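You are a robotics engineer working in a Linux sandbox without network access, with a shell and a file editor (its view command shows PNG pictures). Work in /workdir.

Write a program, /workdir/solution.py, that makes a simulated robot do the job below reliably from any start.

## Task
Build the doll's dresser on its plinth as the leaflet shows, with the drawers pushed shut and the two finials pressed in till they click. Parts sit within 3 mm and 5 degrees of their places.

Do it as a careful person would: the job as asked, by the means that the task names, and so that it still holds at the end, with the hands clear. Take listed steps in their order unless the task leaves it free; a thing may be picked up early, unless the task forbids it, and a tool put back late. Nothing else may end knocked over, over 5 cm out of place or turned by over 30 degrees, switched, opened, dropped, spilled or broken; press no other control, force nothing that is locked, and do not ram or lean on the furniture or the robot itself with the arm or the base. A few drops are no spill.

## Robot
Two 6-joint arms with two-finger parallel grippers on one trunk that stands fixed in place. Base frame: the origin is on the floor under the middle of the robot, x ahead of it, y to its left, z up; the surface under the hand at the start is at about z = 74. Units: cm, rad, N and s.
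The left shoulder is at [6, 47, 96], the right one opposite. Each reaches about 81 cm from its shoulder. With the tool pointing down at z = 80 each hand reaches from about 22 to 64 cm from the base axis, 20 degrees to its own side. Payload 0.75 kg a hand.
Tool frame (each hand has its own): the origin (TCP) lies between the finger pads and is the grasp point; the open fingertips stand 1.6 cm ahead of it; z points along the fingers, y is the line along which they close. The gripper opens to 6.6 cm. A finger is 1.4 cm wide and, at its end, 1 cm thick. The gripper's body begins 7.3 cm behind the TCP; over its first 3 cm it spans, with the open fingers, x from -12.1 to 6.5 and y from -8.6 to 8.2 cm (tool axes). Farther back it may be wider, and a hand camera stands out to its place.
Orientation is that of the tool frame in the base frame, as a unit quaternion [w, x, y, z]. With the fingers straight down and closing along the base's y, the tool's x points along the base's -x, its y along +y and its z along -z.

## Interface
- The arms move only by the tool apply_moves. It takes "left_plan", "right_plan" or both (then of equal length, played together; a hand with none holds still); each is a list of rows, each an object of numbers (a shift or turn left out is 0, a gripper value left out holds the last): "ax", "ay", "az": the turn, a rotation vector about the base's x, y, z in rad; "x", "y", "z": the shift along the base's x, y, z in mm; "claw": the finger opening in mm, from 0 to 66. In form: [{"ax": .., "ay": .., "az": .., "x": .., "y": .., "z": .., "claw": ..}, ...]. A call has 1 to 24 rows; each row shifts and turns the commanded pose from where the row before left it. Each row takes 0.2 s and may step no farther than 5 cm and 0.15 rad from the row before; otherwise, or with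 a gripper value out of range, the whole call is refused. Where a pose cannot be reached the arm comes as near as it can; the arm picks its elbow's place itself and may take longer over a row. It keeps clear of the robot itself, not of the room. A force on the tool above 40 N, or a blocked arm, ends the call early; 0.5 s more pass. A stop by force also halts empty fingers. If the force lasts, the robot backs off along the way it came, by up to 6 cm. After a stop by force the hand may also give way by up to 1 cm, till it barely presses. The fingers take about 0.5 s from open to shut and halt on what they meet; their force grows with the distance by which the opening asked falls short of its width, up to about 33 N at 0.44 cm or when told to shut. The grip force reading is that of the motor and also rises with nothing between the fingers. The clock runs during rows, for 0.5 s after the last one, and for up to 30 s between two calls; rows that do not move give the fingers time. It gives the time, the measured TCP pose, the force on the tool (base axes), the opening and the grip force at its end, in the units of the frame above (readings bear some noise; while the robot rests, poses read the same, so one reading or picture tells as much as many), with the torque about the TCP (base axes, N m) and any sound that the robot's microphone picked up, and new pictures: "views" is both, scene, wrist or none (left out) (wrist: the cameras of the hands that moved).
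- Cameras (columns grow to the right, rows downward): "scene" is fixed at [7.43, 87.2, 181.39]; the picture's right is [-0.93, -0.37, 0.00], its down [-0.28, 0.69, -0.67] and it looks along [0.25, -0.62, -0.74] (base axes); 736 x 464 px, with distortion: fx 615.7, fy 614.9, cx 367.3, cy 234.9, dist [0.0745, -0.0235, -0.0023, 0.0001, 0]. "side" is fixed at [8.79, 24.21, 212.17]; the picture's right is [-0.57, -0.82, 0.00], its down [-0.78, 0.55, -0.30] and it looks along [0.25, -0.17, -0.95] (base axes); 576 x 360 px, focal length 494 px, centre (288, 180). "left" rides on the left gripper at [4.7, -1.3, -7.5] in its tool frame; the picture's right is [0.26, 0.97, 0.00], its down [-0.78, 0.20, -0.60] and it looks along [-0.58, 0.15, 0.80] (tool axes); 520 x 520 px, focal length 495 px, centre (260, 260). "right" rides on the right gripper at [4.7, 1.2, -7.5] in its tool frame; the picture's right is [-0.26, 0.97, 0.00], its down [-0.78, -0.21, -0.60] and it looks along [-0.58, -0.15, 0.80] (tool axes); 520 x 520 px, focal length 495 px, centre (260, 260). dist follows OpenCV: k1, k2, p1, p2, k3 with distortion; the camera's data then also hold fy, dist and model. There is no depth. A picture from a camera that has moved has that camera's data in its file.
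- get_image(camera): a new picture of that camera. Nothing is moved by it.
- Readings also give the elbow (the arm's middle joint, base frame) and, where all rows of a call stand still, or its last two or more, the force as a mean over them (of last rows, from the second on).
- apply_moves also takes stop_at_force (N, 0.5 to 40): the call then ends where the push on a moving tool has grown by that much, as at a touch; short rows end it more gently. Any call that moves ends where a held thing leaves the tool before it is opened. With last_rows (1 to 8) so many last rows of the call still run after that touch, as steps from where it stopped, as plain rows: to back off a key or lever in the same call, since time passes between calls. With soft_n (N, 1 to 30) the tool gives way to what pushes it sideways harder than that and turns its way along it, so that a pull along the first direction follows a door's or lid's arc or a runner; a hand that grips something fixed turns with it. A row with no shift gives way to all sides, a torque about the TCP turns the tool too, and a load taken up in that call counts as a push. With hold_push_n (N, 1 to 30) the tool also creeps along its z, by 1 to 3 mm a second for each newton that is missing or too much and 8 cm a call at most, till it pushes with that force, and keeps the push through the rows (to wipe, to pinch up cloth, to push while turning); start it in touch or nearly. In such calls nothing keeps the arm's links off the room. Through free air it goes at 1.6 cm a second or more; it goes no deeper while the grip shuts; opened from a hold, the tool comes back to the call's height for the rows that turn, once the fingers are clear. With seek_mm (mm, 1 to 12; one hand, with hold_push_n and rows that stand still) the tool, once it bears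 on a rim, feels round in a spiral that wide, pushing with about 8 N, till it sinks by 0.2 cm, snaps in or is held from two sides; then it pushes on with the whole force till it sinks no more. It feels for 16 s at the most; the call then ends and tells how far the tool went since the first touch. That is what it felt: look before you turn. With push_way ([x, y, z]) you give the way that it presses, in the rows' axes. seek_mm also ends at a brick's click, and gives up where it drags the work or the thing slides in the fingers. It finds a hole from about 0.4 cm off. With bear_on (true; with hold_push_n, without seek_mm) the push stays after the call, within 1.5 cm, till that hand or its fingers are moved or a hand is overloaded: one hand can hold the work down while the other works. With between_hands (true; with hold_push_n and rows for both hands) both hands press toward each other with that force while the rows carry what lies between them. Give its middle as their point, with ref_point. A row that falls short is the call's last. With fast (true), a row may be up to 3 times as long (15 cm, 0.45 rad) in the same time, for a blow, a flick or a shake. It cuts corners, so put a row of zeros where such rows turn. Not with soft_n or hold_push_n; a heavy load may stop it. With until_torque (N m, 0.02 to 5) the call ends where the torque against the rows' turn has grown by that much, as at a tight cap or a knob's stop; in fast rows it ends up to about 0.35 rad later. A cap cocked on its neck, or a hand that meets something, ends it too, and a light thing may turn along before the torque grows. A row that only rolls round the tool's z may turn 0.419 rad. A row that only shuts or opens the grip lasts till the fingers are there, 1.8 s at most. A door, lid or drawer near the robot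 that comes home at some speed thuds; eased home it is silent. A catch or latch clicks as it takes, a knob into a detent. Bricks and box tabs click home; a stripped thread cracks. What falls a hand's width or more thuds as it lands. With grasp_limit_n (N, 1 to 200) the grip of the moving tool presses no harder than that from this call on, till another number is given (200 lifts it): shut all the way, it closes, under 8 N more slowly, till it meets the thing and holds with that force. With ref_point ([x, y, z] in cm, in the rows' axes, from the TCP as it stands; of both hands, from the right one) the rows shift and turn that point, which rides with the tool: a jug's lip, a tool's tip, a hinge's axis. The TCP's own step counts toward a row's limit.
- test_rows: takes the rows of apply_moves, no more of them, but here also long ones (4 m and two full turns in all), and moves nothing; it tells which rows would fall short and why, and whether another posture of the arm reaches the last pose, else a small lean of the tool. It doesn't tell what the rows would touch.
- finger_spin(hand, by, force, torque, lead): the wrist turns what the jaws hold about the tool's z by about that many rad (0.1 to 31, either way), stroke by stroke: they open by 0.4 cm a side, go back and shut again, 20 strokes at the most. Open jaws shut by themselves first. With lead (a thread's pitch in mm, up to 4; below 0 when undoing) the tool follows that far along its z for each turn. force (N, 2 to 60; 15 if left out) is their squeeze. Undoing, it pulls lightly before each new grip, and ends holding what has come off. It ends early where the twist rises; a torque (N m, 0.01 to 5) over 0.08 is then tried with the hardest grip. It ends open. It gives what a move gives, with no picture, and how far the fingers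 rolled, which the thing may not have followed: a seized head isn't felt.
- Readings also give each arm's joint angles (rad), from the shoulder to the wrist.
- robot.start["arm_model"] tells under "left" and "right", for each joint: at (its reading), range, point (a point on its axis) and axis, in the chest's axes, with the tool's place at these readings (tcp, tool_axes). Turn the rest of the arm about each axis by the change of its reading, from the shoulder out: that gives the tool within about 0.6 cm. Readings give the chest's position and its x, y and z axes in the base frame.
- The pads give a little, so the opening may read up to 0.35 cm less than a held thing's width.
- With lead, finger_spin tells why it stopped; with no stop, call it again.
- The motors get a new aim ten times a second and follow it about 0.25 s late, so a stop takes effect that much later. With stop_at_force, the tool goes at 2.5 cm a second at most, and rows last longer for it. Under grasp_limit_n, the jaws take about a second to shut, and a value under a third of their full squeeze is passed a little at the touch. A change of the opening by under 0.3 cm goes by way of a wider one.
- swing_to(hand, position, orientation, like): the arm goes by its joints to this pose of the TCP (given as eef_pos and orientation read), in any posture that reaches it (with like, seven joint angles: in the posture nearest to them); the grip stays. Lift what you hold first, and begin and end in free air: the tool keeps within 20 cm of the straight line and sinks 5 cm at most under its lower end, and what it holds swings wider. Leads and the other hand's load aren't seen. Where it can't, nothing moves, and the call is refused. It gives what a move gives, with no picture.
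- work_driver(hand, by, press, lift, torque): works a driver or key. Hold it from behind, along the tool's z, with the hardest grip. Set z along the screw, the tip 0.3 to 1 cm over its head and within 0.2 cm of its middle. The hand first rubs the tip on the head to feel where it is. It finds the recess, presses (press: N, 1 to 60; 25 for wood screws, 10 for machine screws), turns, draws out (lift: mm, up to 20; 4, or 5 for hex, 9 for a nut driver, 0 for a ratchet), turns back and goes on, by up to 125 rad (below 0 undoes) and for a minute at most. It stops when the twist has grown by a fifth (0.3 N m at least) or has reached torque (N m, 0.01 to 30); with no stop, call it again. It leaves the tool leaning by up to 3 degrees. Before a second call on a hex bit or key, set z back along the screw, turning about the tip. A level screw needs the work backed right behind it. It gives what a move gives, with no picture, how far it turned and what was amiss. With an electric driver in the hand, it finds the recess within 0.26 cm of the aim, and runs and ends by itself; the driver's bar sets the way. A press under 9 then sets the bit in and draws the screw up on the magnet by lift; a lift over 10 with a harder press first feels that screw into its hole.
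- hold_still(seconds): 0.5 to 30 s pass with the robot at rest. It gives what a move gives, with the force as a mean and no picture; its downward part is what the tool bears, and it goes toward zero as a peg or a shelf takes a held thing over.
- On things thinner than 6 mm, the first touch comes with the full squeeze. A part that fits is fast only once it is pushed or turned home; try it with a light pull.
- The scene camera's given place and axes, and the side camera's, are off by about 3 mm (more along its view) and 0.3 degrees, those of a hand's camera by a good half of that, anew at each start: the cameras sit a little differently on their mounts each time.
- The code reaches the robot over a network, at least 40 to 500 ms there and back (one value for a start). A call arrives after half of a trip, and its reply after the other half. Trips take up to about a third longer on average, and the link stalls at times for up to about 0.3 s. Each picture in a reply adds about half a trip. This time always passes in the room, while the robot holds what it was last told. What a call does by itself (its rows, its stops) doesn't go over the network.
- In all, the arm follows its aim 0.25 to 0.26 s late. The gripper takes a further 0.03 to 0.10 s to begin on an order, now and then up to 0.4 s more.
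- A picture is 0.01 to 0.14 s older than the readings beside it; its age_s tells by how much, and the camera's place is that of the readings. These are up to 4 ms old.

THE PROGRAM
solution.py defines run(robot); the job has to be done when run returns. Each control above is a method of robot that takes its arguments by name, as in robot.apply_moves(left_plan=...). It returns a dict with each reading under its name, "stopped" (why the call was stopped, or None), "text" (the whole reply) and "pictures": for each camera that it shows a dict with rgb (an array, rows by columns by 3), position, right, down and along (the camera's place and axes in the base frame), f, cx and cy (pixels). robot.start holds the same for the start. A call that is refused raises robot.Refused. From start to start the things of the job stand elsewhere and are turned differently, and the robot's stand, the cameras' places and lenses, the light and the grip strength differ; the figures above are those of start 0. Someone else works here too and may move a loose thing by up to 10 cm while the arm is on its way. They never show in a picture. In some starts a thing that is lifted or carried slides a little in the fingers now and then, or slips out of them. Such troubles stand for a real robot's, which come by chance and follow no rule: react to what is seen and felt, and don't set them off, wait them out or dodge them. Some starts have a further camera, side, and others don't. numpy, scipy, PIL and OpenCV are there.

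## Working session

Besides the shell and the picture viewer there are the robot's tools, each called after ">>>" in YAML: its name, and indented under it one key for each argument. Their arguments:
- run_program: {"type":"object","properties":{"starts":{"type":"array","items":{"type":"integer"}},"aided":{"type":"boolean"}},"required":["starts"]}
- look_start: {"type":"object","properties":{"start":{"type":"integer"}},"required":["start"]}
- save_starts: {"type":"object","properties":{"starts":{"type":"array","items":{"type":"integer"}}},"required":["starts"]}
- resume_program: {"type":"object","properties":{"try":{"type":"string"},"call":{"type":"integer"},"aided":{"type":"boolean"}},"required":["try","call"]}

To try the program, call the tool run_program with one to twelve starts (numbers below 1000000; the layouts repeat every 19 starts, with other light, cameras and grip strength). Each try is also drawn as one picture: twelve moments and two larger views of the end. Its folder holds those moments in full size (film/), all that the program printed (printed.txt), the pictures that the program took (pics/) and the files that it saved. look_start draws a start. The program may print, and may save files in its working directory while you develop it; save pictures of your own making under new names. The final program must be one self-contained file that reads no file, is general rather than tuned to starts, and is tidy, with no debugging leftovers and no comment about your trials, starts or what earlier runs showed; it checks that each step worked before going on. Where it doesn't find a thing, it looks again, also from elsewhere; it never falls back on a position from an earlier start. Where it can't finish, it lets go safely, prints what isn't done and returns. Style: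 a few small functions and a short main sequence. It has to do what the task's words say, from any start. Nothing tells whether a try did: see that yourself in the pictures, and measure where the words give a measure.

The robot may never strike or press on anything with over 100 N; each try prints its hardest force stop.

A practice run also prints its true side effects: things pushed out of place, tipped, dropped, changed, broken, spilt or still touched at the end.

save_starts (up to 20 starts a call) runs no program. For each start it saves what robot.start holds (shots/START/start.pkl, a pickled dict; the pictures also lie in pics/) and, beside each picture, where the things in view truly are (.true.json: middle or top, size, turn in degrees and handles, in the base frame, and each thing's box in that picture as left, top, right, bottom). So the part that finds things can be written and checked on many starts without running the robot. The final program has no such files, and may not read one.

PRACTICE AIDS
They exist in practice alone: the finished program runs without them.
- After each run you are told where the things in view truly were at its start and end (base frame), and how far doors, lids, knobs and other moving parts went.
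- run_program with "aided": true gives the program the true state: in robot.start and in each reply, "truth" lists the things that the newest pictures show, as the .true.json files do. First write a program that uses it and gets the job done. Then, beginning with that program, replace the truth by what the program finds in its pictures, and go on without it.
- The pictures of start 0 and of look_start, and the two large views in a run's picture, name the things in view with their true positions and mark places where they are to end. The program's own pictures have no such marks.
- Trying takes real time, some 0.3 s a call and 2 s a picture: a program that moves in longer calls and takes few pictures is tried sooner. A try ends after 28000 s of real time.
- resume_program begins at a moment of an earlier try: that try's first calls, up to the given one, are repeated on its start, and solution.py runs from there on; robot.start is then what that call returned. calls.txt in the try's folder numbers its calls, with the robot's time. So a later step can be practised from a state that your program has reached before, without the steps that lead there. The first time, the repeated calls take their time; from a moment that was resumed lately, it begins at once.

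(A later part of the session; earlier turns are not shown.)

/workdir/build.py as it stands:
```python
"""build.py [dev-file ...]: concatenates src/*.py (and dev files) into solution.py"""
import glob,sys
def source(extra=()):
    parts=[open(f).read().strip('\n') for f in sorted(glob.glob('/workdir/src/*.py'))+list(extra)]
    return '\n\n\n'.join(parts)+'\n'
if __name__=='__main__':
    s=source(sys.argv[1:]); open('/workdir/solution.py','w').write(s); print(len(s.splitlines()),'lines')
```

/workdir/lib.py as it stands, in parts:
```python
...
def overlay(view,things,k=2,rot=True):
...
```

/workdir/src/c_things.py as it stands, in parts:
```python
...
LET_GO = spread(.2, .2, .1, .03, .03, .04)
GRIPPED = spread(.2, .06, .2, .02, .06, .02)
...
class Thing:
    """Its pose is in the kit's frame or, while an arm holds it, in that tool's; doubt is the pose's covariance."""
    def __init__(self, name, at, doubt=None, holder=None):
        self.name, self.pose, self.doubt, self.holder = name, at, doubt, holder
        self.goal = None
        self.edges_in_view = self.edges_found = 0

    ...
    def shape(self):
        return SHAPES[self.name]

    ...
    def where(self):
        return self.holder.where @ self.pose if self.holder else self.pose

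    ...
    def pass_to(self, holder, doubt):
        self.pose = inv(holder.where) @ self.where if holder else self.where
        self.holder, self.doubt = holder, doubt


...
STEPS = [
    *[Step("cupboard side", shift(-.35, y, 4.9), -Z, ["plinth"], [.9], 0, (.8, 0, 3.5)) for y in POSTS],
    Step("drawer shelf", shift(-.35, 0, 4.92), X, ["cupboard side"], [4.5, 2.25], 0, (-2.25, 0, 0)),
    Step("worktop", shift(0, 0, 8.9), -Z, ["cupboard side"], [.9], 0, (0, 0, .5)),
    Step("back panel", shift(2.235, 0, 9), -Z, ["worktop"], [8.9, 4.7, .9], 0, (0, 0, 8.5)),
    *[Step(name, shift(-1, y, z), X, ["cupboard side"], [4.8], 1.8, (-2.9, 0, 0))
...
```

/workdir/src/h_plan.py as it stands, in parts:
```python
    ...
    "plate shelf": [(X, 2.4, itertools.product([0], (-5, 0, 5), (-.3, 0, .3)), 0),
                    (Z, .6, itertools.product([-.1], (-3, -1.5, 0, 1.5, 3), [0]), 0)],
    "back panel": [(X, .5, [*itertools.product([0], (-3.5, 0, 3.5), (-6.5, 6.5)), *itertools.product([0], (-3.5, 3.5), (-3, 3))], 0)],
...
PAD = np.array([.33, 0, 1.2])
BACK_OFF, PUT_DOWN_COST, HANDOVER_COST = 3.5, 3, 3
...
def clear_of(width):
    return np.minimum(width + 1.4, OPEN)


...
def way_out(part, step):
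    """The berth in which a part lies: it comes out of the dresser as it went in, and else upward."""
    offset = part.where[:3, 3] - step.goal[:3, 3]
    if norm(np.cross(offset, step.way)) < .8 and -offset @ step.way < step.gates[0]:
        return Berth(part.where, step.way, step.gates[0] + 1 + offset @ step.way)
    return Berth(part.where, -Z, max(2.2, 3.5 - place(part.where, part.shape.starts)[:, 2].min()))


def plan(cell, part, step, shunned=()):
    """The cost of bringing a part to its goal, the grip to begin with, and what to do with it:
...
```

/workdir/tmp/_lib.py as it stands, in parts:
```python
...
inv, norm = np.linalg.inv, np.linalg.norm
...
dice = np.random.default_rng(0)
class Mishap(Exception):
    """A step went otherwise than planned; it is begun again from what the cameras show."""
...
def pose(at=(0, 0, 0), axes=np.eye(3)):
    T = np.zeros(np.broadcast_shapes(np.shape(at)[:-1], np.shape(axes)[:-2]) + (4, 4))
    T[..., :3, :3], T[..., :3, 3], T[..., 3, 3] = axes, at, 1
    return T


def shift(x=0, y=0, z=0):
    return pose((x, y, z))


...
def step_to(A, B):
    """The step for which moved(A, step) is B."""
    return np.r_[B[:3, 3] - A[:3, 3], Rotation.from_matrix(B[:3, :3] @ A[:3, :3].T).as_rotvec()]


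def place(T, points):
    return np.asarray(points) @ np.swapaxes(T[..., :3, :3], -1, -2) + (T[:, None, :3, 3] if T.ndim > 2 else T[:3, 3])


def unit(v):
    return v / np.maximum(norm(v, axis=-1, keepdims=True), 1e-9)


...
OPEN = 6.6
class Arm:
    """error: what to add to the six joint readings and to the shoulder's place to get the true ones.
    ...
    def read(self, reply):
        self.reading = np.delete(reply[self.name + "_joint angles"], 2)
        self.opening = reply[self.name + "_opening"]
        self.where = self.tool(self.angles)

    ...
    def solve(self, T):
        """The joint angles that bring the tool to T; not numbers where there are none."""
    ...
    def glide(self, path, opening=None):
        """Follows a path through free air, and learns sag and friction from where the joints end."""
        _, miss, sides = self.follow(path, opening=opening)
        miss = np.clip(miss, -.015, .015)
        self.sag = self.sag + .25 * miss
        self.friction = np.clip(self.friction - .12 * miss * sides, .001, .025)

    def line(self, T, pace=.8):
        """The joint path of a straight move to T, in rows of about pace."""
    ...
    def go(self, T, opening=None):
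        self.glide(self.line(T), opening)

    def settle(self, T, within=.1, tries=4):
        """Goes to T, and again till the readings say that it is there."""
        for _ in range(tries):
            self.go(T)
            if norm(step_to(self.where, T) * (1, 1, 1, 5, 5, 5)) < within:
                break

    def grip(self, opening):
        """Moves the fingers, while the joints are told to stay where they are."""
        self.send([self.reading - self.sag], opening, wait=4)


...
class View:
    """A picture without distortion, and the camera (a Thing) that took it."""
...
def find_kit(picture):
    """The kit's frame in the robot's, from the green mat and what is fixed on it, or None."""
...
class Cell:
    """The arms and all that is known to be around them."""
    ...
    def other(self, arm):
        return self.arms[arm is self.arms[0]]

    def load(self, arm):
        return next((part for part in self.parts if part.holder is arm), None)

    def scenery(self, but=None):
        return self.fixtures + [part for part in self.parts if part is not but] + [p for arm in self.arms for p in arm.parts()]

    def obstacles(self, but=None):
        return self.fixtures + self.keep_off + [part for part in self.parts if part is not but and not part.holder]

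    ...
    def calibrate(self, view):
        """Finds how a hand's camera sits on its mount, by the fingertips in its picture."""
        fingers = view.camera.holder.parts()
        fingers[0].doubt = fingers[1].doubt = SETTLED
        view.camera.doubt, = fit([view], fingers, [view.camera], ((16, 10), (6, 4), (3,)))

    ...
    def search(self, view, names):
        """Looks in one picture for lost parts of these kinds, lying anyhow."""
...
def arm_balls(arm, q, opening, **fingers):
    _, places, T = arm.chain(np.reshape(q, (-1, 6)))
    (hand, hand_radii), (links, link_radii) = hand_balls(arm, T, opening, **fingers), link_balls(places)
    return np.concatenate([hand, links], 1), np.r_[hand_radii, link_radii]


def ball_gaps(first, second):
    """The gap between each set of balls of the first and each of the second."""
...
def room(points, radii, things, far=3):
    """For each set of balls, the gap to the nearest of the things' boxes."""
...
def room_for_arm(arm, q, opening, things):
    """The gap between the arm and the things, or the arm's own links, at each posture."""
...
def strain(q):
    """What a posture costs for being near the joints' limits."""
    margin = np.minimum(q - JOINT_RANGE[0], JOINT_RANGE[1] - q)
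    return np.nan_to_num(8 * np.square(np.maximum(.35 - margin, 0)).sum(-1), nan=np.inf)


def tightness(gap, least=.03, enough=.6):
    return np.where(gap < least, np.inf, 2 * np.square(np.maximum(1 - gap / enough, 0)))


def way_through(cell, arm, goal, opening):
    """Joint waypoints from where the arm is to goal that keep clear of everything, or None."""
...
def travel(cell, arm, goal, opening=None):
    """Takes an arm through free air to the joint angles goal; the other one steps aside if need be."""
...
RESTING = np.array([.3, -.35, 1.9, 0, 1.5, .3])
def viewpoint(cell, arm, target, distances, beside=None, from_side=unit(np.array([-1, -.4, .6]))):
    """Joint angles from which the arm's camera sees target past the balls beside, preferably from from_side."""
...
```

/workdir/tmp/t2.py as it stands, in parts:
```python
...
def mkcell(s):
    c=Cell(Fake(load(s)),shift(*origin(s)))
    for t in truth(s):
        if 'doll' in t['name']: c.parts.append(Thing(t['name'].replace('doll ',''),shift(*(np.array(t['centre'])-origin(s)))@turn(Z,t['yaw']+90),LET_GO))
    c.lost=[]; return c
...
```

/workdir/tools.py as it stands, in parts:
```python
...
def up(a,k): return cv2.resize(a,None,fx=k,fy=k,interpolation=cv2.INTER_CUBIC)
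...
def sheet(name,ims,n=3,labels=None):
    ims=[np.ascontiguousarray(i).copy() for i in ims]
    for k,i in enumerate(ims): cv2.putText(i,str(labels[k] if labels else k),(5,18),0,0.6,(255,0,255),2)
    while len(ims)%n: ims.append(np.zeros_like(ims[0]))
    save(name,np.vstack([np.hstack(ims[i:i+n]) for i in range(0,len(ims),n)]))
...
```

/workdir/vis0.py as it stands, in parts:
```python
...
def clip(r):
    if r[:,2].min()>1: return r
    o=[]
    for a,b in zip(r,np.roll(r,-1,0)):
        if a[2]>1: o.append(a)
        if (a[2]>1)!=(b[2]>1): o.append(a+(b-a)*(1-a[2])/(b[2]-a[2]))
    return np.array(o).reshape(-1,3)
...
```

```bash
cd /workdir; python3 - <<'E'
s=open('src/h_plan.py').read()
s=s.replace("itertools.product([-.1], (-3, -1.5, 0, 1.5, 3), [0])","itertools.product([-.55], (-3, -1.5, 0, 1.5, 3), [0])").replace("np.minimum(width + 1.4, OPEN)","np.minimum(width + 1, OPEN)")
open('src/h_plan.py','w').write(s)
s=open('src/c_things.py').read()
s=s.replace("        self.goal = None\n","        self.goal = self.width = None\n")
open('src/c_things.py','w').write(s)
E
cat > src/i_skills.py <<'E'

# ---------------------------------------------------------------- handling

LOOKOUTS = [(0, -7, 22), (1, -7, -24), (0, -9, 3), (1, -7, -8), (0, 4, 20), (1, 4, -20), (0, -18, 26), (1, -18, -26),
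            (0, -18, 0), (0, 6, 0), (0, -4, 38), (1, -4, -38)]


def check(cell, *arms):
    """Looks; a part that is not where it was is sought in the same pictures."""
    views = cell.look(*arms)
    for part in [part for part in cell.parts if part.missed and part.goal is None and not part.holder]:
        cell.parts.remove(part)
        cell.lost.append(part.name)
    for view in views if cell.lost else ():
        cell.search(view, cell.lost)
    return views


def survey(cell, done):
    """Looks over the mat, place by place, till done() says so."""
    for index, x, y in LOOKOUTS:
        if done():
            break
        arm = cell.arms[index]
        if not cell.load(arm):
            travel(cell, arm, viewpoint(cell, arm, np.array([x, y, 0.]), (34, 40), from_side=unit(np.array([-.5, -.3 * arm.sign, 1]))), OPEN)
            view, = check(cell, arm)
            if arm.camera.doubt[2, 2] > .1 ** 2:
                cell.calibrate(view)


def take(cell, part, leg):
    """Closes a hand on a part, where it lies or where the other hand holds it."""
    arm, planned = leg.arm, part.where
    travel(cell, arm, arm.solve(planned @ leg.tool @ shift(z=-BACK_OFF)), OPEN)
    for _ in range(3):
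        check(cell, arm, *[part.holder] * bool(part.holder))
        if part not in cell.parts or not part.seen or norm(step_to(planned, part.where) * (1, 1, 1, 6, 6, 6)) > 2:
            raise Mishap(f"the {part.name} is not where it was")
        before = part.where @ leg.tool @ shift(z=-BACK_OFF)
        near_enough = norm(step_to(arm.where, before)[:3]) < 1
        arm.go(before @ shift(z=.5 * near_enough))
        if near_enough:
            break
    arm.go(part.where @ leg.tool @ shift(z=-.5), clear_of(leg.width))
    arm.settle(part.where @ leg.tool, .15, 3)
    arm.grip(0)
    if not leg.width - .4 < arm.opening < leg.width + .7:
        found = arm.opening
        back_off(arm, leg.width)
        raise Mishap(f"the fingers closed to {found} on the {part.name}")


def back_off(arm, width):
    arm.grip(clear_of(width))
    arm.go(arm.where @ shift(z=-BACK_OFF))


def hold(part, leg):
    part.holder, part.pose, part.width, part.doubt = leg.arm, inv(leg.tool), leg.width, GRIPPED


def pick_up(cell, part, leg, berth):
    take(cell, part, leg)
    hold(part, leg)
    leg.arm.glide(leg.arm.line(shift(*-berth.way * berth.length) @ leg.arm.where, .4))


def let_go(part):
    arm = part.holder
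    part.pass_to(None, LET_GO)
    back_off(arm, part.width)


def meeting(cell, part, leg):
    """The holder's joint angles at which the other hand can best take the part over."""
    giver, count = part.holder, 6000
    tools = np.array([inv(part.pose), leg.tool])
    middle = np.mean([arm.base[:3, 3] for arm in cell.arms], 0)
    at = np.c_[dice.uniform(-17, -8, count), middle[1] + dice.uniform(-8, 8, count), dice.uniform(9, 20, count)]
    poses = pose(at, Rotation.random(count, random_state=dice).as_matrix()) @ shift(*-tools[:, :3, 3].mean(0))
    visits = [(arm, arm.solve(poses @ tool @ shift(z=-back))) for arm, tool in zip((giver, leg.arm), tools) for back in (0, BACK_OFF)]
    cost = sum(strain(q) + .05 * np.square(np.nan_to_num(q[:, 3])) for _, q in visits) + at[:, 2] / 10
    cost += sum(np.maximum((poses @ tool @ arm.camera.pose)[:, 2, 2] + .4, 0) for arm, tool in zip((giver, leg.arm), tools))
    best = np.argsort(cost)[:min(200, np.isfinite(cost).sum())]
    if len(best):
        gaps = [room_for_arm(arm, q[best], OPEN, cell.obstacles()) for arm, q in visits]
        gaps.append(room(place(poses[best], part.shape.points), 0, cell.obstacles()))
        gaps.append(.8 + ball_gaps(arm_balls(giver, visits[0][1][best], clear_of(part.width)),
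                                   arm_balls(leg.arm, visits[2][1][best], clear_of(leg.width))).diagonal())
        cost = cost[best] + tightness(np.min(gaps, 0), 1.8, 3)
        if np.isfinite(cost).any():
            return visits[0][1][best[cost.argmin()]]
    raise Mishap(f"the hands cannot meet with the {part.name}")


def hand_over(cell, part, leg):
    giver, width = part.holder, part.width
    travel(cell, giver, meeting(cell, part, leg))
    take(cell, part, leg)
    giver.grip(clear_of(width))
    hold(part, leg)
    giver.go(giver.where @ shift(z=-BACK_OFF - 1))


def lay_down(cell, part, berth):
    arm = part.holder
    travel(cell, arm, arm.solve(shift(z=berth.length) @ berth.pose @ inv(part.pose)))
    check(cell, arm)
    arm.go(shift(z=.5) @ berth.pose @ inv(part.pose))
    arm.follow(arm.line(shift(z=-.15) @ berth.pose @ inv(part.pose), .25))
    let_go(part)


def target(cell, step):
    """The step's goal, shifted as the parts are that it meets."""
    mates = [part for part in cell.parts if part.name in step.mates and part.goal is not None]
    touches = [np.clip(place(inv(mate.goal), step.goal[:3, 3]), mate.shape.low, mate.shape.high) for mate in mates]
    return shift(*np.mean([place(mate.pose, p) - place(mate.goal, p) for mate, p in zip(mates, touches)], 0)) @ step.goal


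def still_to_go(cell, part, step):
    return step_to(part.where, target(cell, step))[:3] @ step.way


def fit_in(cell, part, step):
    """Leads a held part through its gates, while the other hand's camera watches too."""
    arm, watcher = part.holder, cell.other(part.holder)

    def tool(before):
        return shift(*-step.way * before) @ target(cell, step) @ inv(part.pose)

    def watch():
        check(cell, arm, watcher)
        if not part.seen:
            raise Mishap(f"the {part.name} has shifted in the fingers")

    travel(cell, arm, arm.solve(tool(step.gates[0] + 1.2)))
    busy = arm_balls(arm, arm.solve(np.array([tool(step.gates[0] + 1.2), tool(0), tool(0) @ shift(z=-BACK_OFF)])), OPEN)
    joint = step.goal[:3, 3] + step.way * (np.ptp(part.shape.starts @ step.way) / 2 - step.gates[0])
    travel(cell, watcher, viewpoint(cell, watcher, joint, (20, 24, 29, 35), busy), OPEN)
    part.doubt = GRIPPED
    watch()
    for gate in step.gates:
        move = arm.settle if gate == step.gates[0] else lambda T: arm.follow(arm.line(T, .4))
        for attempt in range(8):
            move(tool(gate + .3))
            if attempt % 2 == 0:
                watch()
                move(tool(gate + .3))
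            arm.follow(arm.line(tool(gate - .5), .25), 2 * step.way)
            if still_to_go(cell, part, step) < gate - .3:
                break
        else:
            raise Mishap(f"the {part.name} does not go in")
    arm.follow(arm.line(tool(step.short), .3), 4 * step.way * (not step.short))
    watch()
    let_go(part)
    check(cell, arm, watcher)

E
cat > src/j_main.py <<'E'

# ---------------------------------------------------------------- the job

def build(cell, step):
    """Brings one part to its place."""
    for _ in range(6):
        parts = [part for part in cell.parts if part.name == step.name and part.goal is None]
        parts = [part for part in parts if part.holder] or parts
        (cost, leg, then), part = min(((plan(cell, part, step), part) for part in parts), key=lambda option: option[0][0])
        if not part.holder:
            pick_up(cell, part, leg, way_out(part, step))
        if then is None:
            fit_in(cell, part, step)
            part.goal = step.goal
            return
        (hand_over if isinstance(then, Leg) else lay_down)(cell, part, then)


def run(robot):
    cell = Cell(robot, find_kit(robot.start["pictures"]["scene"]))
    survey(cell, lambda: not cell.lost)
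    for step in STEPS:
        build(cell, step)

E
mkdir -p dev; cat > dev/log.py <<'E'
import pickle, time, traceback, zlib, base64
np.set_printoptions(linewidth=220, suppress=True, precision=2)
DEV = dict(calls=0, looks=0, t=0, moves=[], truth=[])


class Spy:
    def __init__(self, robot):
        self.r, self.start, self.Refused = robot, robot.start, robot.Refused

    def __getattr__(self, name):
        if name.startswith('__') or name == 'r': raise AttributeError(name)
        def call(**k):
            reply = getattr(self.r, name)(**k)
            DEV['calls'] += 1
            DEV['t'] = reply.get('t', DEV['t'])
            if reply.get('truth'): DEV['truth'] = reply['truth']
            if name != 'get_image':
                extra = [l for l in reply['text'].splitlines() if not l.startswith(('left', 'right', 'chest', 't:'))]
                if extra or reply['stopped']: say('   !!', name, reply['stopped'], extra)
            return reply
        return call


def say(*a):
    print(f"[{DEV['calls']} {DEV['t']:.0f}s]", *a, flush=True)


def fmt(v):
    v = np.asarray(v)
    return ' '.join(f'{x * 10:+.1f}' for x in v[:3]) + ('|' + ' '.join(f'{np.degrees(x):+.1f}' for x in v[3:]) if len(v) > 3 else '')


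def state_of(cell):
    robot = cell.robot
    cell.robot = None
    for a in cell.arms: a.robot = None
    ids = {id(b): i for i, b in enumerate(cell.arms)}
    def thing(t): return {k: (ids[id(v)] if k == 'holder' and v is not None else v) for k, v in t.__dict__.items()}
    out = {k: ([thing(t) for t in v] if k in ('parts', 'fixtures', 'keep_off') else v) for k, v in cell.__dict__.items() if k != 'arms'}
    out['arms'] = [{k: (thing(v) if k == 'camera' else v) for k, v in a.__dict__.items()} for a in cell.arms]
    out = pickle.dumps(out)
    cell.robot = robot
    for a in cell.arms: a.robot = robot
    return out


def cell_of(data, robot):
    d = pickle.loads(data)
    cell = Cell.__new__(Cell)
    arms = [Arm.__new__(Arm) for _ in range(2)]
    def thing(k):
        t = Thing(k['name'], k['pose']); t.__dict__.update(k)
        if t.holder is not None: t.holder = arms[t.holder]
        return t
    for a, k in zip(arms, d['arms']):
        a.__dict__.update(k); a.camera = thing(k['camera']); a.robot = robot
    cell.__dict__.update({k: ([thing(t) for t in v] if k in ('parts', 'fixtures', 'keep_off') else v) for k, v in d.items()})
    cell.arms, cell.robot = arms, robot
    return cell


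def true_pose(cell, part):
    names = {'worktop': 'dresser worktop', 'red drawer': 'red doll drawer', 'blue drawer': 'blue doll drawer'}
    c = [t for t in DEV['truth'] if t['name'] == names.get(part.name, part.name)]
    if not c: return ''
    kit = cell.arms[0].kit[:3, 3]
    o = np.array([54 + 5 * round((kit[0] - 54) / 5), 7.5 + 5 * round((kit[1] - 7.5) / 5), 76.5])
    t = min(c, key=lambda t: norm(np.array(t['centre']) - o - part.where[:3, 3]))
    return f" true-est {fmt(np.array(t['centre']) - o - part.where[:3, 3])} yaw {t['yaw'] + 90:.0f} tilt {t['tilt']}"


_look, _photo, _send, _follow = Cell.look, Cell.photo, Arm.send, Arm.follow


def look(cell, *arms):
    before, tools, poses = state_of(cell), [a.where for a in arms], {id(p): p.pose for p in cell.parts}
    t0 = time.process_time()
    views = _look(cell, *arms)
    DEV['looks'] += 1
    pickle.dump(dict(before=before, after=state_of(cell), arms=[a.name for a in arms], f=[v.f for v in views],
                     jpg=[cv2.imencode('.jpg', v.rgb, [cv2.IMWRITE_JPEG_QUALITY, 95, cv2.IMWRITE_JPEG_SAMPLING_FACTOR, cv2.IMWRITE_JPEG_SAMPLING_FACTOR_444])[1] for v in views]), open(f"look{DEV['looks']:03d}.pkl", 'wb'))
    everything = cell.parts + cell.fixtures
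    say(f" look{DEV['looks']}", *[f'{a.name[0]} {fmt(step_to(T, a.where))}' for a, T in zip(arms, tools)],
        f"all {sum(p.edges_found for p in everything):.0f}/{sum(p.edges_in_view for p in everything):.0f}",
        *[f'MISSED {p.name} {p.edges_found:.0f}/{p.edges_in_view:.0f}' for p in cell.parts if p.missed])
    p = DEV.get('part')
    if p in cell.parts:
        say(f"     {p.name} {p.edges_found:.0f}/{p.edges_in_view:.0f} at {p.where[:3, 3]} {np.degrees(step_to(np.eye(4), p.where)[3:]).round(1)} changed {fmt(step_to(poses[id(p)], p.pose))}" + true_pose(cell, p))
    DEV['moves'].append(('look', [(a.name, a.reading, a.error, a.doubt) for a in arms]))
    return views


def follow(arm, path, force=None, opening=None, **k):
    start, sag, friction = arm.angles, arm.sag, arm.friction
    out = _follow(arm, path, force, opening, **k)
    reply = out[0]
    DEV['moves'].append(('move', arm.name, start, np.array(path), arm.order, arm.reading, arm.error, force, sag, friction, out[2], DEV.get('phase'), reply[arm.name + '_ft_force']))
    if DEV.get('loud', 1) and DEV.get('phase') != 'travel':
        say(f"       {arm.name[0]} move {fmt(step_to(arm.tool(start), arm.tool(path[-1]))[:3])} miss {fmt(step_to(arm.tool(path[-1]), arm.where))} F {reply[arm.name + '_ft_force']} open {arm.opening}", '' if force is None else f'push {force}')
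    return out


Cell.look, Arm.follow = look, follow


def traced(name, show=lambda *a, **k: ''):
    inner = globals()[name]
    def outer(*a, **k):
        phase, DEV['phase'] = DEV.get('phase'), name
        for x in a:
            if isinstance(x, Thing): DEV['part'] = x
        if show: say(name, show(*a, **k))
        try:
            return inner(*a, **k)
        except Mishap as e:
            say('   MISHAP in', name, e)
            raise
        finally:
            DEV['phase'] = phase
    globals()[name] = outer


def leg_text(leg):
    return f"{leg.arm.name} w{leg.width} at {place(leg.tool, PAD).round(1)} z{leg.tool[:3, 2].round(2)} cam{leg.tool[:3, 0].round(1)}"


traced('travel', None)
traced('take', lambda c, p, l: f'{p.name} at {p.where[:3, 3]} {leg_text(l)}')
traced('fit_in', lambda c, p, s: f'{p.name} to {s.goal[:3, 3]}')
traced('hand_over')
traced('lay_down', lambda c, p, b: f'{b.pose[:3, 3]} {b.pose[:3, :3].round(1).tolist()}')
traced('let_go')
traced('survey')
_build = build


def build(cell, step):
    index = [s is step for s in STEPS].index(True)
    pickle.dump(dict(state=state_of(cell), calls=DEV['calls'], index=index), open(f'state{index:02d}.pkl', 'wb'))
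    say(f'=== STEP {index} {step.name}')
    try:
        return _build(cell, step)
    finally:
        pickle.dump(DEV['moves'], open('moves.pkl', 'wb'))


_run = run


def run(robot):
    t0 = time.time()
    try:
        globals().get('dev_run', _run)(Spy(robot))
    except Exception:
        print(traceback.format_exc())
    pickle.dump(DEV['moves'], open('moves.pkl', 'wb'))
    say('real', round(time.time() - t0), 'cpu', round(time.process_time()))
E
cat > dev/x.py <<'E'
def dev_run(robot):
    cell = Cell(robot, find_kit(robot.start["pictures"]["scene"]))
    survey(cell, lambda: not cell.lost)
    for p in cell.parts[14:]: say(p.name, p.where[:3, 3], np.degrees(step_to(np.eye(4), p.where)[3:]), true_pose(cell, p))
    for step in STEPS[:2]:
        build(cell, step)
E
python3 build.py dev/log.py dev/x.py
cat > tmp/t3.py <<'E'
import sys; sys.path.insert(0,'/workdir'); sys.path.insert(0,'/workdir/tmp')
from lib import *
from t2 import mkcell
c=mkcell(0)
for index,x,y in LOOKOUTS:
    arm=c.arms[index]; t=time.time(); q=viewpoint(c, arm, np.array([x, y, 0.]), (34, 40), from_side=unit(np.array([-.5, -.3 * arm.sign, 1]))); t1=time.time()
    w=way_through(c,arm,q,OPEN); print(q,(arm.tool(q)@arm.camera.pose)[:3,2:].T,None if w is None else len(w),t1-t,time.time()-t1)
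print(c.arms[0].tool(RESTING))
E
python3 tmp/t3.py
```

```text
1527 lines
[ 0.36 -0.07  1.94 -0.01  1.35 -0.42] [[  0.46  -0.26  -0.85]
 [-22.6   31.01  28.83]] 2 0.059610605239868164 0.03755521774291992
[ 0.68  0.14  1.69  0.01  1.4  -0.11] [[  0.46   0.26  -0.85]
 [-22.6  -33.01  28.83]] 2 0.038704872131347656 0.026460886001586914
[0.82 0.22 1.57 0.02 1.43 0.03] [[  0.46  -0.26  -0.85]
 [-24.6   12.01  28.83]] 2 0.06255960464477539 0.03971433639526367
[0.79 0.36 1.43 0.43 1.2  0.53] [[  0.46   0.26  -0.85]
 [-22.6  -17.01  28.83]] 2 0.061272382736206055 0.04385185241699219
[ 0.31  0.29  1.48 -0.02  1.46 -0.47] [[  0.46  -0.26  -0.85]
 [-11.6   29.01  28.83]] 2 0.059015512466430664 0.04341435432434082
[ 0.6   0.53  1.09  0.01  1.6  -0.18] [[  0.46   0.26  -0.85]
 [-11.6  -29.01  28.83]] 2 0.07359743118286133 0.062163352966308594
[ 0.36 -0.46  2.31 -0.01  1.38 -0.42] [[  0.46  -0.26  -0.85]
 [-33.6   35.01  28.83]] 2 0.0752410888671875 0.06046152114868164
[ 0.86 -0.16  2.04  0.03  1.33  0.07] [[  0.46   0.26  -0.85]
 [-33.6  -35.01  28.83]] 2 0.05244255065917969 0.038841962814331055
[1.04 0.12 1.7  0.04 1.38 0.25] [[  0.46  -0.26  -0.85]
 [-33.6    9.01  28.83]] 2 0.052916765213012695 0.03535914421081543
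[0.51 0.59 1.05 0.44 1.45 0.34] [[ 0.46 -0.26 -0.85]
 [-9.6   9.01 28.83]] 2 0.059374094009399414 0.03478527069091797
[-0.36  0.1   1.8   0.33  1.55 -0.54] [[  0.46  -0.26  -0.85]
 [-19.6   47.01  28.83]] 2 0.04500436782836914 0.036043405532836914
[ 0.3   0.01  1.85 -0.02  1.36 -0.48] [[  0.46   0.26  -0.85]
 [-19.6  -47.01  28.83]] 2 0.044754981994628906 0.02992415428161621
[[ -1.     0.     0.09 -22.09]
 [ -0.     1.    -0.03  31.47]
 [ -0.09  -0.03  -1.    30.44]
 [  0.     0.     0.     1.  ]]
```

>>> run_program:
  starts: [0]
  aided: true

```text
start 0: the program ran to its end; ended at 138 s after 66 calls; force stops 0; side effects: none; picture: runs/006_start0/film.png
truly, at the start (base frame, cm): cupboard side middle [37.7, 20.0, 81.1], turned -90.0 degrees; cupboard side middle [37.7, 24.7, 81.1], turned -90.0 degrees; cupboard side middle [37.7, 29.4, 81.1], turned -90.0 degrees; drawer shelf middle [50.5, -10.7, 77.6], turned -90.0 degrees; dresser worktop middle [59.2, -10.7, 77.8], turned -90.0 degrees; back panel middle [60.8, 33.0, 85.0], turned -90.0 degrees; red doll drawer middle [44.5, 11.7, 78.0], turned -108.0 degrees; red doll drawer middle [46.3, 29.0, 78.0], turned -63.0 degrees; blue doll drawer middle [45.5, -23.3, 78.0], turned -90.0 degrees; blue doll drawer middle [36.5, -23.3, 78.0], turned -90.0 degrees; rack side middle [37.4, 34.5, 81.6], turned -90.0 degrees; rack side middle [37.4, 39.0, 81.6], turned -90.0 degrees; plate shelf middle [36.5, -10.7, 77.6], turned -90.0 degrees; plate shelf middle [54.9, 29.0, 77.6], turned -90.0 degrees; cornice middle [43.0, -10.7, 77.8], turned -90.0 degrees; finial middle [54.5, -23.3, 78.3], turned -90.0 degrees
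truly, at the end (base frame, cm): cupboard side middle [53.6, 1.3, 81.4], turned -90.0 degrees; cupboard side middle [53.6, 7.5, 81.4], turned -89.0 degrees; cupboard side middle [37.6, 29.4, 81.1], turned -90.0 degrees; drawer shelf middle [50.4, -10.7, 77.6], turned -90.0 degrees; dresser worktop middle [59.2, -10.7, 77.8], turned -90.0 degrees; back panel middle [60.8, 33.0, 85.0], turned -90.0 degrees; red doll drawer middle [44.5, 11.7, 78.0], turned -108.0 degrees; red doll drawer middle [46.3, 29.0, 78.0], turned -63.0 degrees; blue doll drawer middle [45.5, -23.3, 78.0], turned -90.0 degrees; blue doll drawer middle [36.5, -23.3, 78.0], turned -90.0 degrees; rack side middle [37.4, 34.5, 81.6], turned -90.0 degrees; rack side middle [37.4, 39.0, 81.6], turned -90.0 degrees; plate shelf middle [36.5, -10.7, 77.6], turned -90.0 degrees; plate shelf middle [54.9, 29.0, 77.6], turned -90.0 degrees; cornice middle [43.0, -10.7, 77.8], turned -90.0 degrees; finial middle [54.5, -23.3, 78.3], turned -90.0 degrees
4.0] open 1.52 
[42 106s]        l move -0.9 +2.0 -1.8 miss +0.2 +0.8 -0.3|-0.1 +0.0 +0.3 F [-1.5, 4.0, 2.0] open 1.52 
[44 111s]        l move -0.0 +0.0 +33.0 miss +0.1 -0.2 +1.8|-0.4 -0.0 +0.5 F [0.9, 0.3, -6.6] open 0.57 
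[44 111s] fit_in cupboard side to [-0.35  0.    4.9 ]
[48 118s]  look9 l +0.4 +1.4 -1.9|-0.0 +0.3 +0.2 r +2.2 +0.3 +5.1|+0.1 -0.4 +0.2 all 1829/2479
[48 118s]      cupboard side 262/338 at [-0.66  0.28  6.45] [0.5 1.  0.4] changed +1.1 -0.9 -0.7|+0.2 -0.1 -0.3 true-est -0.4 +0.2 -0.5 yaw 0 tilt 1
[49 120s]        l move +2.7 -2.3 -3.1 miss -1.3 +2.5 -4.2|+0.6 +0.7 +0.1 F [-4.6, 5.1, 5.3] open 0.57 
[50 122s]        l move +1.3 -2.5 +4.2 miss -0.6 -0.5 -2.6|-0.0 +0.2 -0.1 F [0.5, 0.7, -3.7] open 0.57 
[51 123s]        l move +0.6 +0.5 +2.6 miss -0.1 -0.0 -1.6|-0.0 +0.0 +0.1 F [2.7, -2.7, -3.8] open 0.57 
[52 124s]        l move +0.1 +0.0 +1.6 miss -0.1 -0.0 -1.6|-0.0 +0.0 +0.1 F [3.0, -3.4, -3.1] open 0.57 
[54 124s]  look10 l -0.5 -0.5 +0.1|-0.0 +0.0 +0.0 r +0.1 +0.1 +0.2|-0.0 +0.0 +0.0 all 1938/2466
[54 124s]      cupboard side 269/344 at [-0.39 -0.04  6.01] [-0.1  0.   0.1] changed +0.0 +0.0 +0.0|-0.0 +0.0 -0.0 true-est -0.1 +0.4 -0.1 yaw 0 tilt 0
[55 127s]        l move +0.5 +0.4 +1.2 miss +0.0 -1.1 -0.8|-0.1 -0.2 -0.1 F [6.4, -8.4, -0.9] open 0.57 
[56 128s]        l move -0.0 +1.1 +0.8 miss -1.4 -0.5 -2.0|+0.0 +0.4 -0.1 F [-2.5, 2.8, -3.1] open 0.57 
[57 129s]        l move +1.4 +0.5 +2.0 miss -0.2 -1.3 +0.1|-0.3 -0.1 -0.1 F [7.0, -7.5, -2.3] open 0.57 
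[58 130s]        l move +0.2 +1.3 -0.1 miss -1.2 -0.2 -0.7|+0.1 +0.2 -0.0 F [-5.7, 6.1, 0.3] open 0.57 
[59 132s]        l move +1.2 +0.2 -7.3 miss -1.0 +0.8 -4.3|-0.1 +0.4 +0.2 F [-0.7, 2.0, 5.3] open 0.57 push [-0. -0. -2.]
[60 133s]        l move +1.0 -0.8 +0.3 miss +0.1 +0.0 +0.1|-0.9 +0.9 +1.0 F [-7.8, 9.3, 7.5] open 0.57 push [-0. -0. -4.]
[62 133s]  look11 l -0.3 -0.0 -0.6|+0.1 +0.0 +0.0 r +0.3 +0.1 +0.2|+0.1 +0.1 +0.0 all 1466/2458
[62 133s]      cupboard side 226/324 at [-0.39 -0.02  4.85] [-0.6  0.7  1. ] changed +0.2 +0.1 +0.2|+0.0 +0.2 +0.1 true-est -0.1 +0.2 +0.5 yaw 1 tilt 0
[62 133s] let_go 
[64 138s]        l move -21.9 +0.1 +27.3 miss -0.0 -0.2 -4.9|+0.3 +0.2 -0.2 F [9.1, -10.3, -4.1] open 1.55 
[66 138s]  look12 l -0.1 -0.2 -0.1|-0.1 +0.1 +0.2 r +0.1 +0.0 +0.2|+0.1 +0.1 +0.0 all 1868/2747
[66 138s]      cupboard side 381/507 at [-0.35 -0.03  4.83] [-0.1 -0.1  0.9] changed +0.3 -0.1 -0.2|+0.6 -0.8 -0.0 true-est -0.5 +0.3 +0.7 yaw 1 tilt 0
[66 138s] real 239 cpu 53
```

```bash
cd /workdir; wc -l src/*; cat runs/006_start0/printed.txt | head -70; cat > show.py <<'E'
"""show.py RUN n1 n2 ... : overlays of looks (after fit); -b before; -r raw"""
from lib import *
import glob
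exec(open('/workdir/dev/log.py').read().split('_look, _photo')[0])
def rundir(r): return sorted(glob.glob(f'/workdir/runs/{r}*'))[0]
def getlook(run,n,key='after'):
    d=pickle.load(open(f'{rundir(run)}/look{n:03d}.pkl','rb')); c=cell_of(d[key],None)
    arms=[a for name in d['arms'] for a in c.arms if a.name==name]
    views=[View(dict(rgb=cv2.imdecode(j,1),f=f,cx=260,cy=260),a.camera) for j,f,a in zip(d['jpg'],d['f'],arms)]
    return c,views
if __name__=='__main__':
    a=sys.argv[2:]; ns=[int(x) for x in a if x[0]!='-']; ims=[];lab=[]; k=2 if '-2' in a else 1
    for n in ns:
        c,views=getlook(sys.argv[1],n,'before' if '-b' in a else 'after')
        for v in views:
            ims.append(np.rot90(up(v.rgb,k),2) if '-r' in a else overlay(v,c.scenery(),k)); lab.append(f'{n}{v.camera.holder.name[0]}')
    sheet('a',ims,min(len(ims),3 if k==1 else 2),lab)
E
python3 show.py 006 1 2 3 5 7
```

```text
   63 src/a_math.py
  201 src/b_shapes.py
   68 src/c_things.py
  158 src/d_arm.py
  200 src/e_vision.py
  154 src/f_cell.py
  172 src/g_room.py
  162 src/h_plan.py
  160 src/i_skills.py
   24 src/j_main.py
 1362 total
[0 0s] survey 
[3 7s]  look1 l -2.5 +2.3 -0.4|-3.4 +1.5 -0.9 all 1290/1661
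[6 37s]  look2 r -2.1 +6.5 -3.7|+0.7 -0.9 +0.5 all 1296/1437
[6 37s] red drawer [-7.59 21.41  1.32] [-0.45 -0.59 27.26]  true-est -1.1 +0.9 +1.8 yaw 27 tilt 0
[6 37s] red drawer [-9.53  4.12  1.41] [-177.34   28.45    0.15]  true-est +0.3 +0.8 +0.9 yaw -18 tilt 0
[6 37s] blue drawer [-17.44 -30.81   1.32] [179.74   0.05  -0.5 ]  true-est -0.6 +0.1 +1.8 yaw 0 tilt 0
[6 37s] blue drawer [ -8.38 -30.8    1.35] [-179.94   -0.44   -0.48]  true-est -1.2 -0.0 +1.5 yaw 0 tilt 0
[6 37s] === STEP 0 cupboard side
[6 37s] take cupboard side at [-16.36  12.51   4.6 ] left w0.6 at [0.  0.  2.6] z[ 0.64  0.   -0.77] cam[0.8 0.  0.6]
[9 57s]  look3 l +3.4 -0.2 +1.4|+0.5 -0.4 +0.2 all 504/768
[9 57s]      cupboard side 111/202 at [-16.37  12.4    4.6 ] [-1.7 -0.3  0.3] changed -0.1 -1.1 +0.0|-1.6 -0.2 +0.2 true-est +0.7 +1.0 +0.0 yaw 0 tilt 0
[10 59s]        l move -0.8 +3.0 -6.4 miss +0.3 +0.2 -0.2|+0.1 -0.1 -0.1 F [1.8, -7.1, -3.7] open 6.61 
[11 60s]        l move +15.9 -0.7 -18.9 miss +2.5 -2.5 +3.0|-0.5 -0.4 +0.1 F [-4.2, 5.2, 3.9] open 1.59 
[12 62s]        l move +0.7 +2.4 -6.9 miss +0.5 +0.2 -0.1|+0.0 +0.0 +0.0 F [0.1, -0.7, 4.1] open 1.59 
[14 66s]        l move +0.0 -0.0 +33.0 miss +1.4 -0.4 +2.1|-0.4 -0.2 +0.4 F [-0.5, 1.4, -5.9] open 0.57 
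[14 66s] fit_in cupboard side to [-0.35 -6.2   4.9 ]
[18 75s]  look4 l -0.9 -1.4 +0.4|-0.4 +0.3 +0.2 r +2.8 -0.5 +4.7|+0.2 -0.4 -0.5 all 2194/2651
[18 75s]      cupboard side 247/324 at [-0.55 -6.18  6.43] [0.1 1.4 0.5] changed -0.6 -0.9 -0.4|+0.2 -0.5 -0.1 true-est +0.5 -0.2 -0.3 yaw 0 tilt 1
[19 77s]        l move +1.4 -0.1 -3.5 miss -0.0 -0.7 +1.3|-0.0 +0.3 +0.1 F [5.5, -7.9, 0.2] open 0.57 
[20 79s]        l move +0.0 +0.7 -1.3 miss -0.3 -1.1 -0.3|-0.1 +0.3 -0.1 F [4.6, -9.0, -0.1] open 0.57 
[21 80s]        l move +0.3 +1.1 +0.3 miss -0.8 -1.0 -3.2|+0.0 -0.1 -0.2 F [9.1, -14.1, -1.8] open 0.57 
[22 81s]        l move +0.8 +1.0 +3.2 miss -1.4 -2.0 -1.4|-0.1 +0.3 -0.3 F [2.2, -3.6, -4.1] open 0.57 
[24 81s]  look5 l +0.1 +1.3 -0.5|+0.1 +0.1 +0.1 r -0.7 -0.5 -1.5|-0.0 +0.0 -0.0 all 2037/2527
[24 81s]      cupboard side 228/312 at [-0.49 -6.27  5.9 ] [ 0.1  0.4 -0.2] changed -0.1 -0.0 +0.0|+0.0 -0.1 +0.0 true-est -0.1 -0.3 -0.0 yaw 0 tilt 0
[25 83s]        l move +1.2 +0.7 +2.1 miss -1.4 +0.5 -4.2|+0.0 +0.2 -0.2 F [8.8, -13.1, -3.0] open 0.57 
[26 84s]        l move +1.4 -0.5 +4.2 miss -0.4 +0.5 -2.0|-0.1 +0.2 -0.0 F [-6.2, 10.0, -0.6] open 0.57 
[27 86s]        l move +0.4 -0.5 +2.0 miss +0.7 +0.5 +2.4|-0.2 +0.1 +0.4 F [-9.1, 12.2, -0.3] open 0.57 
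[28 87s]        l move -0.7 -0.5 -2.4 miss -1.3 +1.4 -4.0|+0.5 +0.2 -0.1 F [4.1, -5.0, 2.2] open 0.57 
[29 88s]        l move +1.3 -1.4 -4.0 miss +0.5 +0.9 -3.2|+0.0 +0.6 +0.2 F [-7.8, 14.1, 4.1] open 0.57 push [-0. -0. -2.]
[30 89s]        l move -0.5 -0.9 -0.8 miss +0.1 +1.6 -1.1|-0.1 +0.6 +0.5 F [3.2, -2.6, 5.4] open 0.57 push [-0. -0. -4.]
[32 89s]  look6 l -0.1 -1.2 +1.3|-0.1 -0.1 -0.1 r -0.2 -1.5 -0.7|+0.0 +0.1 +0.0 all 1861/2620
[32 89s]      cupboard side 212/303 at [-0.38 -6.17  4.94] [-0.3  0.5  0.4] changed +0.0 -0.0 -0.0|+0.0 +0.0 -0.0 true-est -0.2 -0.3 -0.4 yaw 0 tilt 0
[32 89s] let_go 
[34 94s]        l move -22.5 +0.2 +26.8 miss -0.1 +1.2 -5.4|+0.8 +0.3 -0.3 F [8.8, -12.1, -3.3] open 1.57 
[36 94s]  look7 l -0.0 +0.4 -0.4|+0.1 +0.1 +0.1 r -0.0 -0.3 -0.2|-0.0 +0.0 -0.0 all 2012/2806
[36 94s]      cupboard side 391/497 at [-0.35 -6.18  5.  ] [-0.1 -0.4  0.4] changed +0.3 -0.0 +0.6|+0.2 -0.9 +0.1 true-est -0.5 -0.2 -1.0 yaw 0 tilt 0
[36 94s] === STEP 1 cupboard side
[36 94s] take cupboard side at [-16.37  17.22   4.6 ] left w0.6 at [0.  0.  2.6] z[ 0.64  0.   -0.77] cam[0.8 0.  0.6]
[38 100s]  look8 l +0.4 -1.6 +0.4|+0.0 -0.1 -0.3 all 565/835
[38 100s]      cupboard side 213/302 at [-16.36  17.2    4.61] [ 0.1 -0.2 -0. ] changed +0.1 -0.2 +0.1|-0.0 +0.1 +0.1 true-est -0.4 +0.0 -0.1 yaw 0 tilt 0
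[39 102s]        l move +2.3 +1.4 -9.2 miss +0.9 -2.0 +1.4|-0.7 -0.2 -0.3 F [-4.4, 4.1, 3.2] open 6.57 
[40 104s]        l move +15.2 +2.1 -20.5 miss +0.5 -2.0 +1.0|-0.4 -0.4 -0.2 F [-4.5, 4.3, 4.7] open 1.52 
[41 105s]        l move +2.8 +2.0 -4.9 miss +0.9 -2.0 +1.8|-0.6 -0.3 -0.5 F [-3.8, 3.7, 4.0] open 1.52 
[42 106s]        l move -0.9 +2.0 -1.8 miss +0.2 +0.8 -0.3|-0.1 +0.0 +0.3 F [-1.5, 4.0, 2.0] open 1.52 
[44 111s]        l move -0.0 +0.0 +33.0 miss +0.1 -0.2 +1.8|-0.4 -0.0 +0.5 F [0.9, 0.3, -6.6] open 0.57 
[44 111s] fit_in cupboard side to [-0.35  0.    4.9 ]
[48 118s]  look9 l +0.4 +1.4 -1.9|-0.0 +0.3 +0.2 r +2.2 +0.3 +5.1|+0.1 -0.4 +0.2 all 1829/2479
[48 118s]      cupboard side 262/338 at [-0.66  0.28  6.45] [0.5 1.  0.4] changed +1.1 -0.9 -0.7|+0.2 -0.1 -0.3 true-est -0.4 +0.2 -0.5 yaw 0 tilt 1
[49 120s]        l move +2.7 -2.3 -3.1 miss -1.3 +2.5 -4.2|+0.6 +0.7 +0.1 F [-4.6, 5.1, 5.3] open 0.57 
[50 122s]        l move +1.3 -2.5 +4.2 miss -0.6 -0.5 -2.6|-0.0 +0.2 -0.1 F [0.5, 0.7, -3.7] open 0.57 
[51 123s]        l move +0.6 +0.5 +2.6 miss -0.1 -0.0 -1.6|-0.0 +0.0 +0.1 F [2.7, -2.7, -3.8] open 0.57 
[52 124s]        l move +0.1 +0.0 +1.6 miss -0.1 -0.0 -1.6|-0.0 +0.0 +0.1 F [3.0, -3.4, -3.1] open 0.57 
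[54 124s]  look10 l -0.5 -0.5 +0.1|-0.0 +0.0 +0.0 r +0.1 +0.1 +0.2|-0.0 +0.0 +0.0 all 1938/2466
[54 124s]      cupboard side 269/344 at [-0.39 -0.04  6.01] [-0.1  0.   0.1] changed +0.0 +0.0 +0.0|-0.0 +0.0 -0.0 true-est -0.1 +0.4 -0.1 yaw 0 tilt 0
[55 127s]        l move +0.5 +0.4 +1.2 miss +0.0 -1.1 -0.8|-0.1 -0.2 -0.1 F [6.4, -8.4, -0.9] open 0.57 
[56 128s]        l move -0.0 +1.1 +0.8 miss -1.4 -0.5 -2.0|+0.0 +0.4 -0.1 F [-2.5, 2.8, -3.1] open 0.57 
[57 129s]        l move +1.4 +0.5 +2.0 miss -0.2 -1.3 +0.1|-0.3 -0.1 -0.1 F [7.0, -7.5, -2.3] open 0.57 
[58 130s]        l move +0.2 +1.3 -0.1 miss -1.2 -0.2 -0.7|+0.1 +0.2 -0.0 F [-5.7, 6.1, 0.3] open 0.57 
[59 132s]        l move +1.2 +0.2 -7.3 miss -1.0 +0.8 -4.3|-0.1 +0.4 +0.2 F [-0.7, 2.0, 5.3] open 0.57 push [-0. -0. -2.]
[60 133s]        l move +1.0 -0.8 +0.3 miss +0.1 +0.0 +0.1|-0.9 +0.9 +1.0 F [-7.8, 9.3, 7.5] open 0.57 push [-0. -0. -4.]
[62 133s]  look11 l -0.3 -0.0 -0.6|+0.1 +0.0 +0.0 r +0.3 +0.1 +0.2|+0.1 +0.1 +0.0 all 1466/2458
[62 133s]      cupboard side 226/324 at [-0.39 -0.02  4.85] [-0.6  0.7  1. ] changed +0.2 +0.1 +0.2|+0.0 +0.2 +0.1 true-est -0.1 +0.2 +0.5 yaw 1 tilt 0
[62 133s] let_go 
[64 138s]        l move -21.9 +0.1 +27.3 miss -0.0 -0.2 -4.9|+0.3 +0.2 -0.2 F [9.1, -10.3, -4.1] open 1.55 
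[66 138s]  look12 l -0.1 -0.2 -0.1|-0.1 +0.1 +0.2 r +0.1 +0.0 +0.2|+0.1 +0.1 +0.0 all 1868/2747
[66 138s]      cupboard side 381/507 at [-0.35 -0.03  4.83] [-0.1 -0.1  0.9] changed +0.3 -0.1 -0.2|+0.6 -0.8 -0.0 true-est -0.5 +0.3 +0.7 yaw 1 tilt 0
[66 138s] real 239 cpu 53
```

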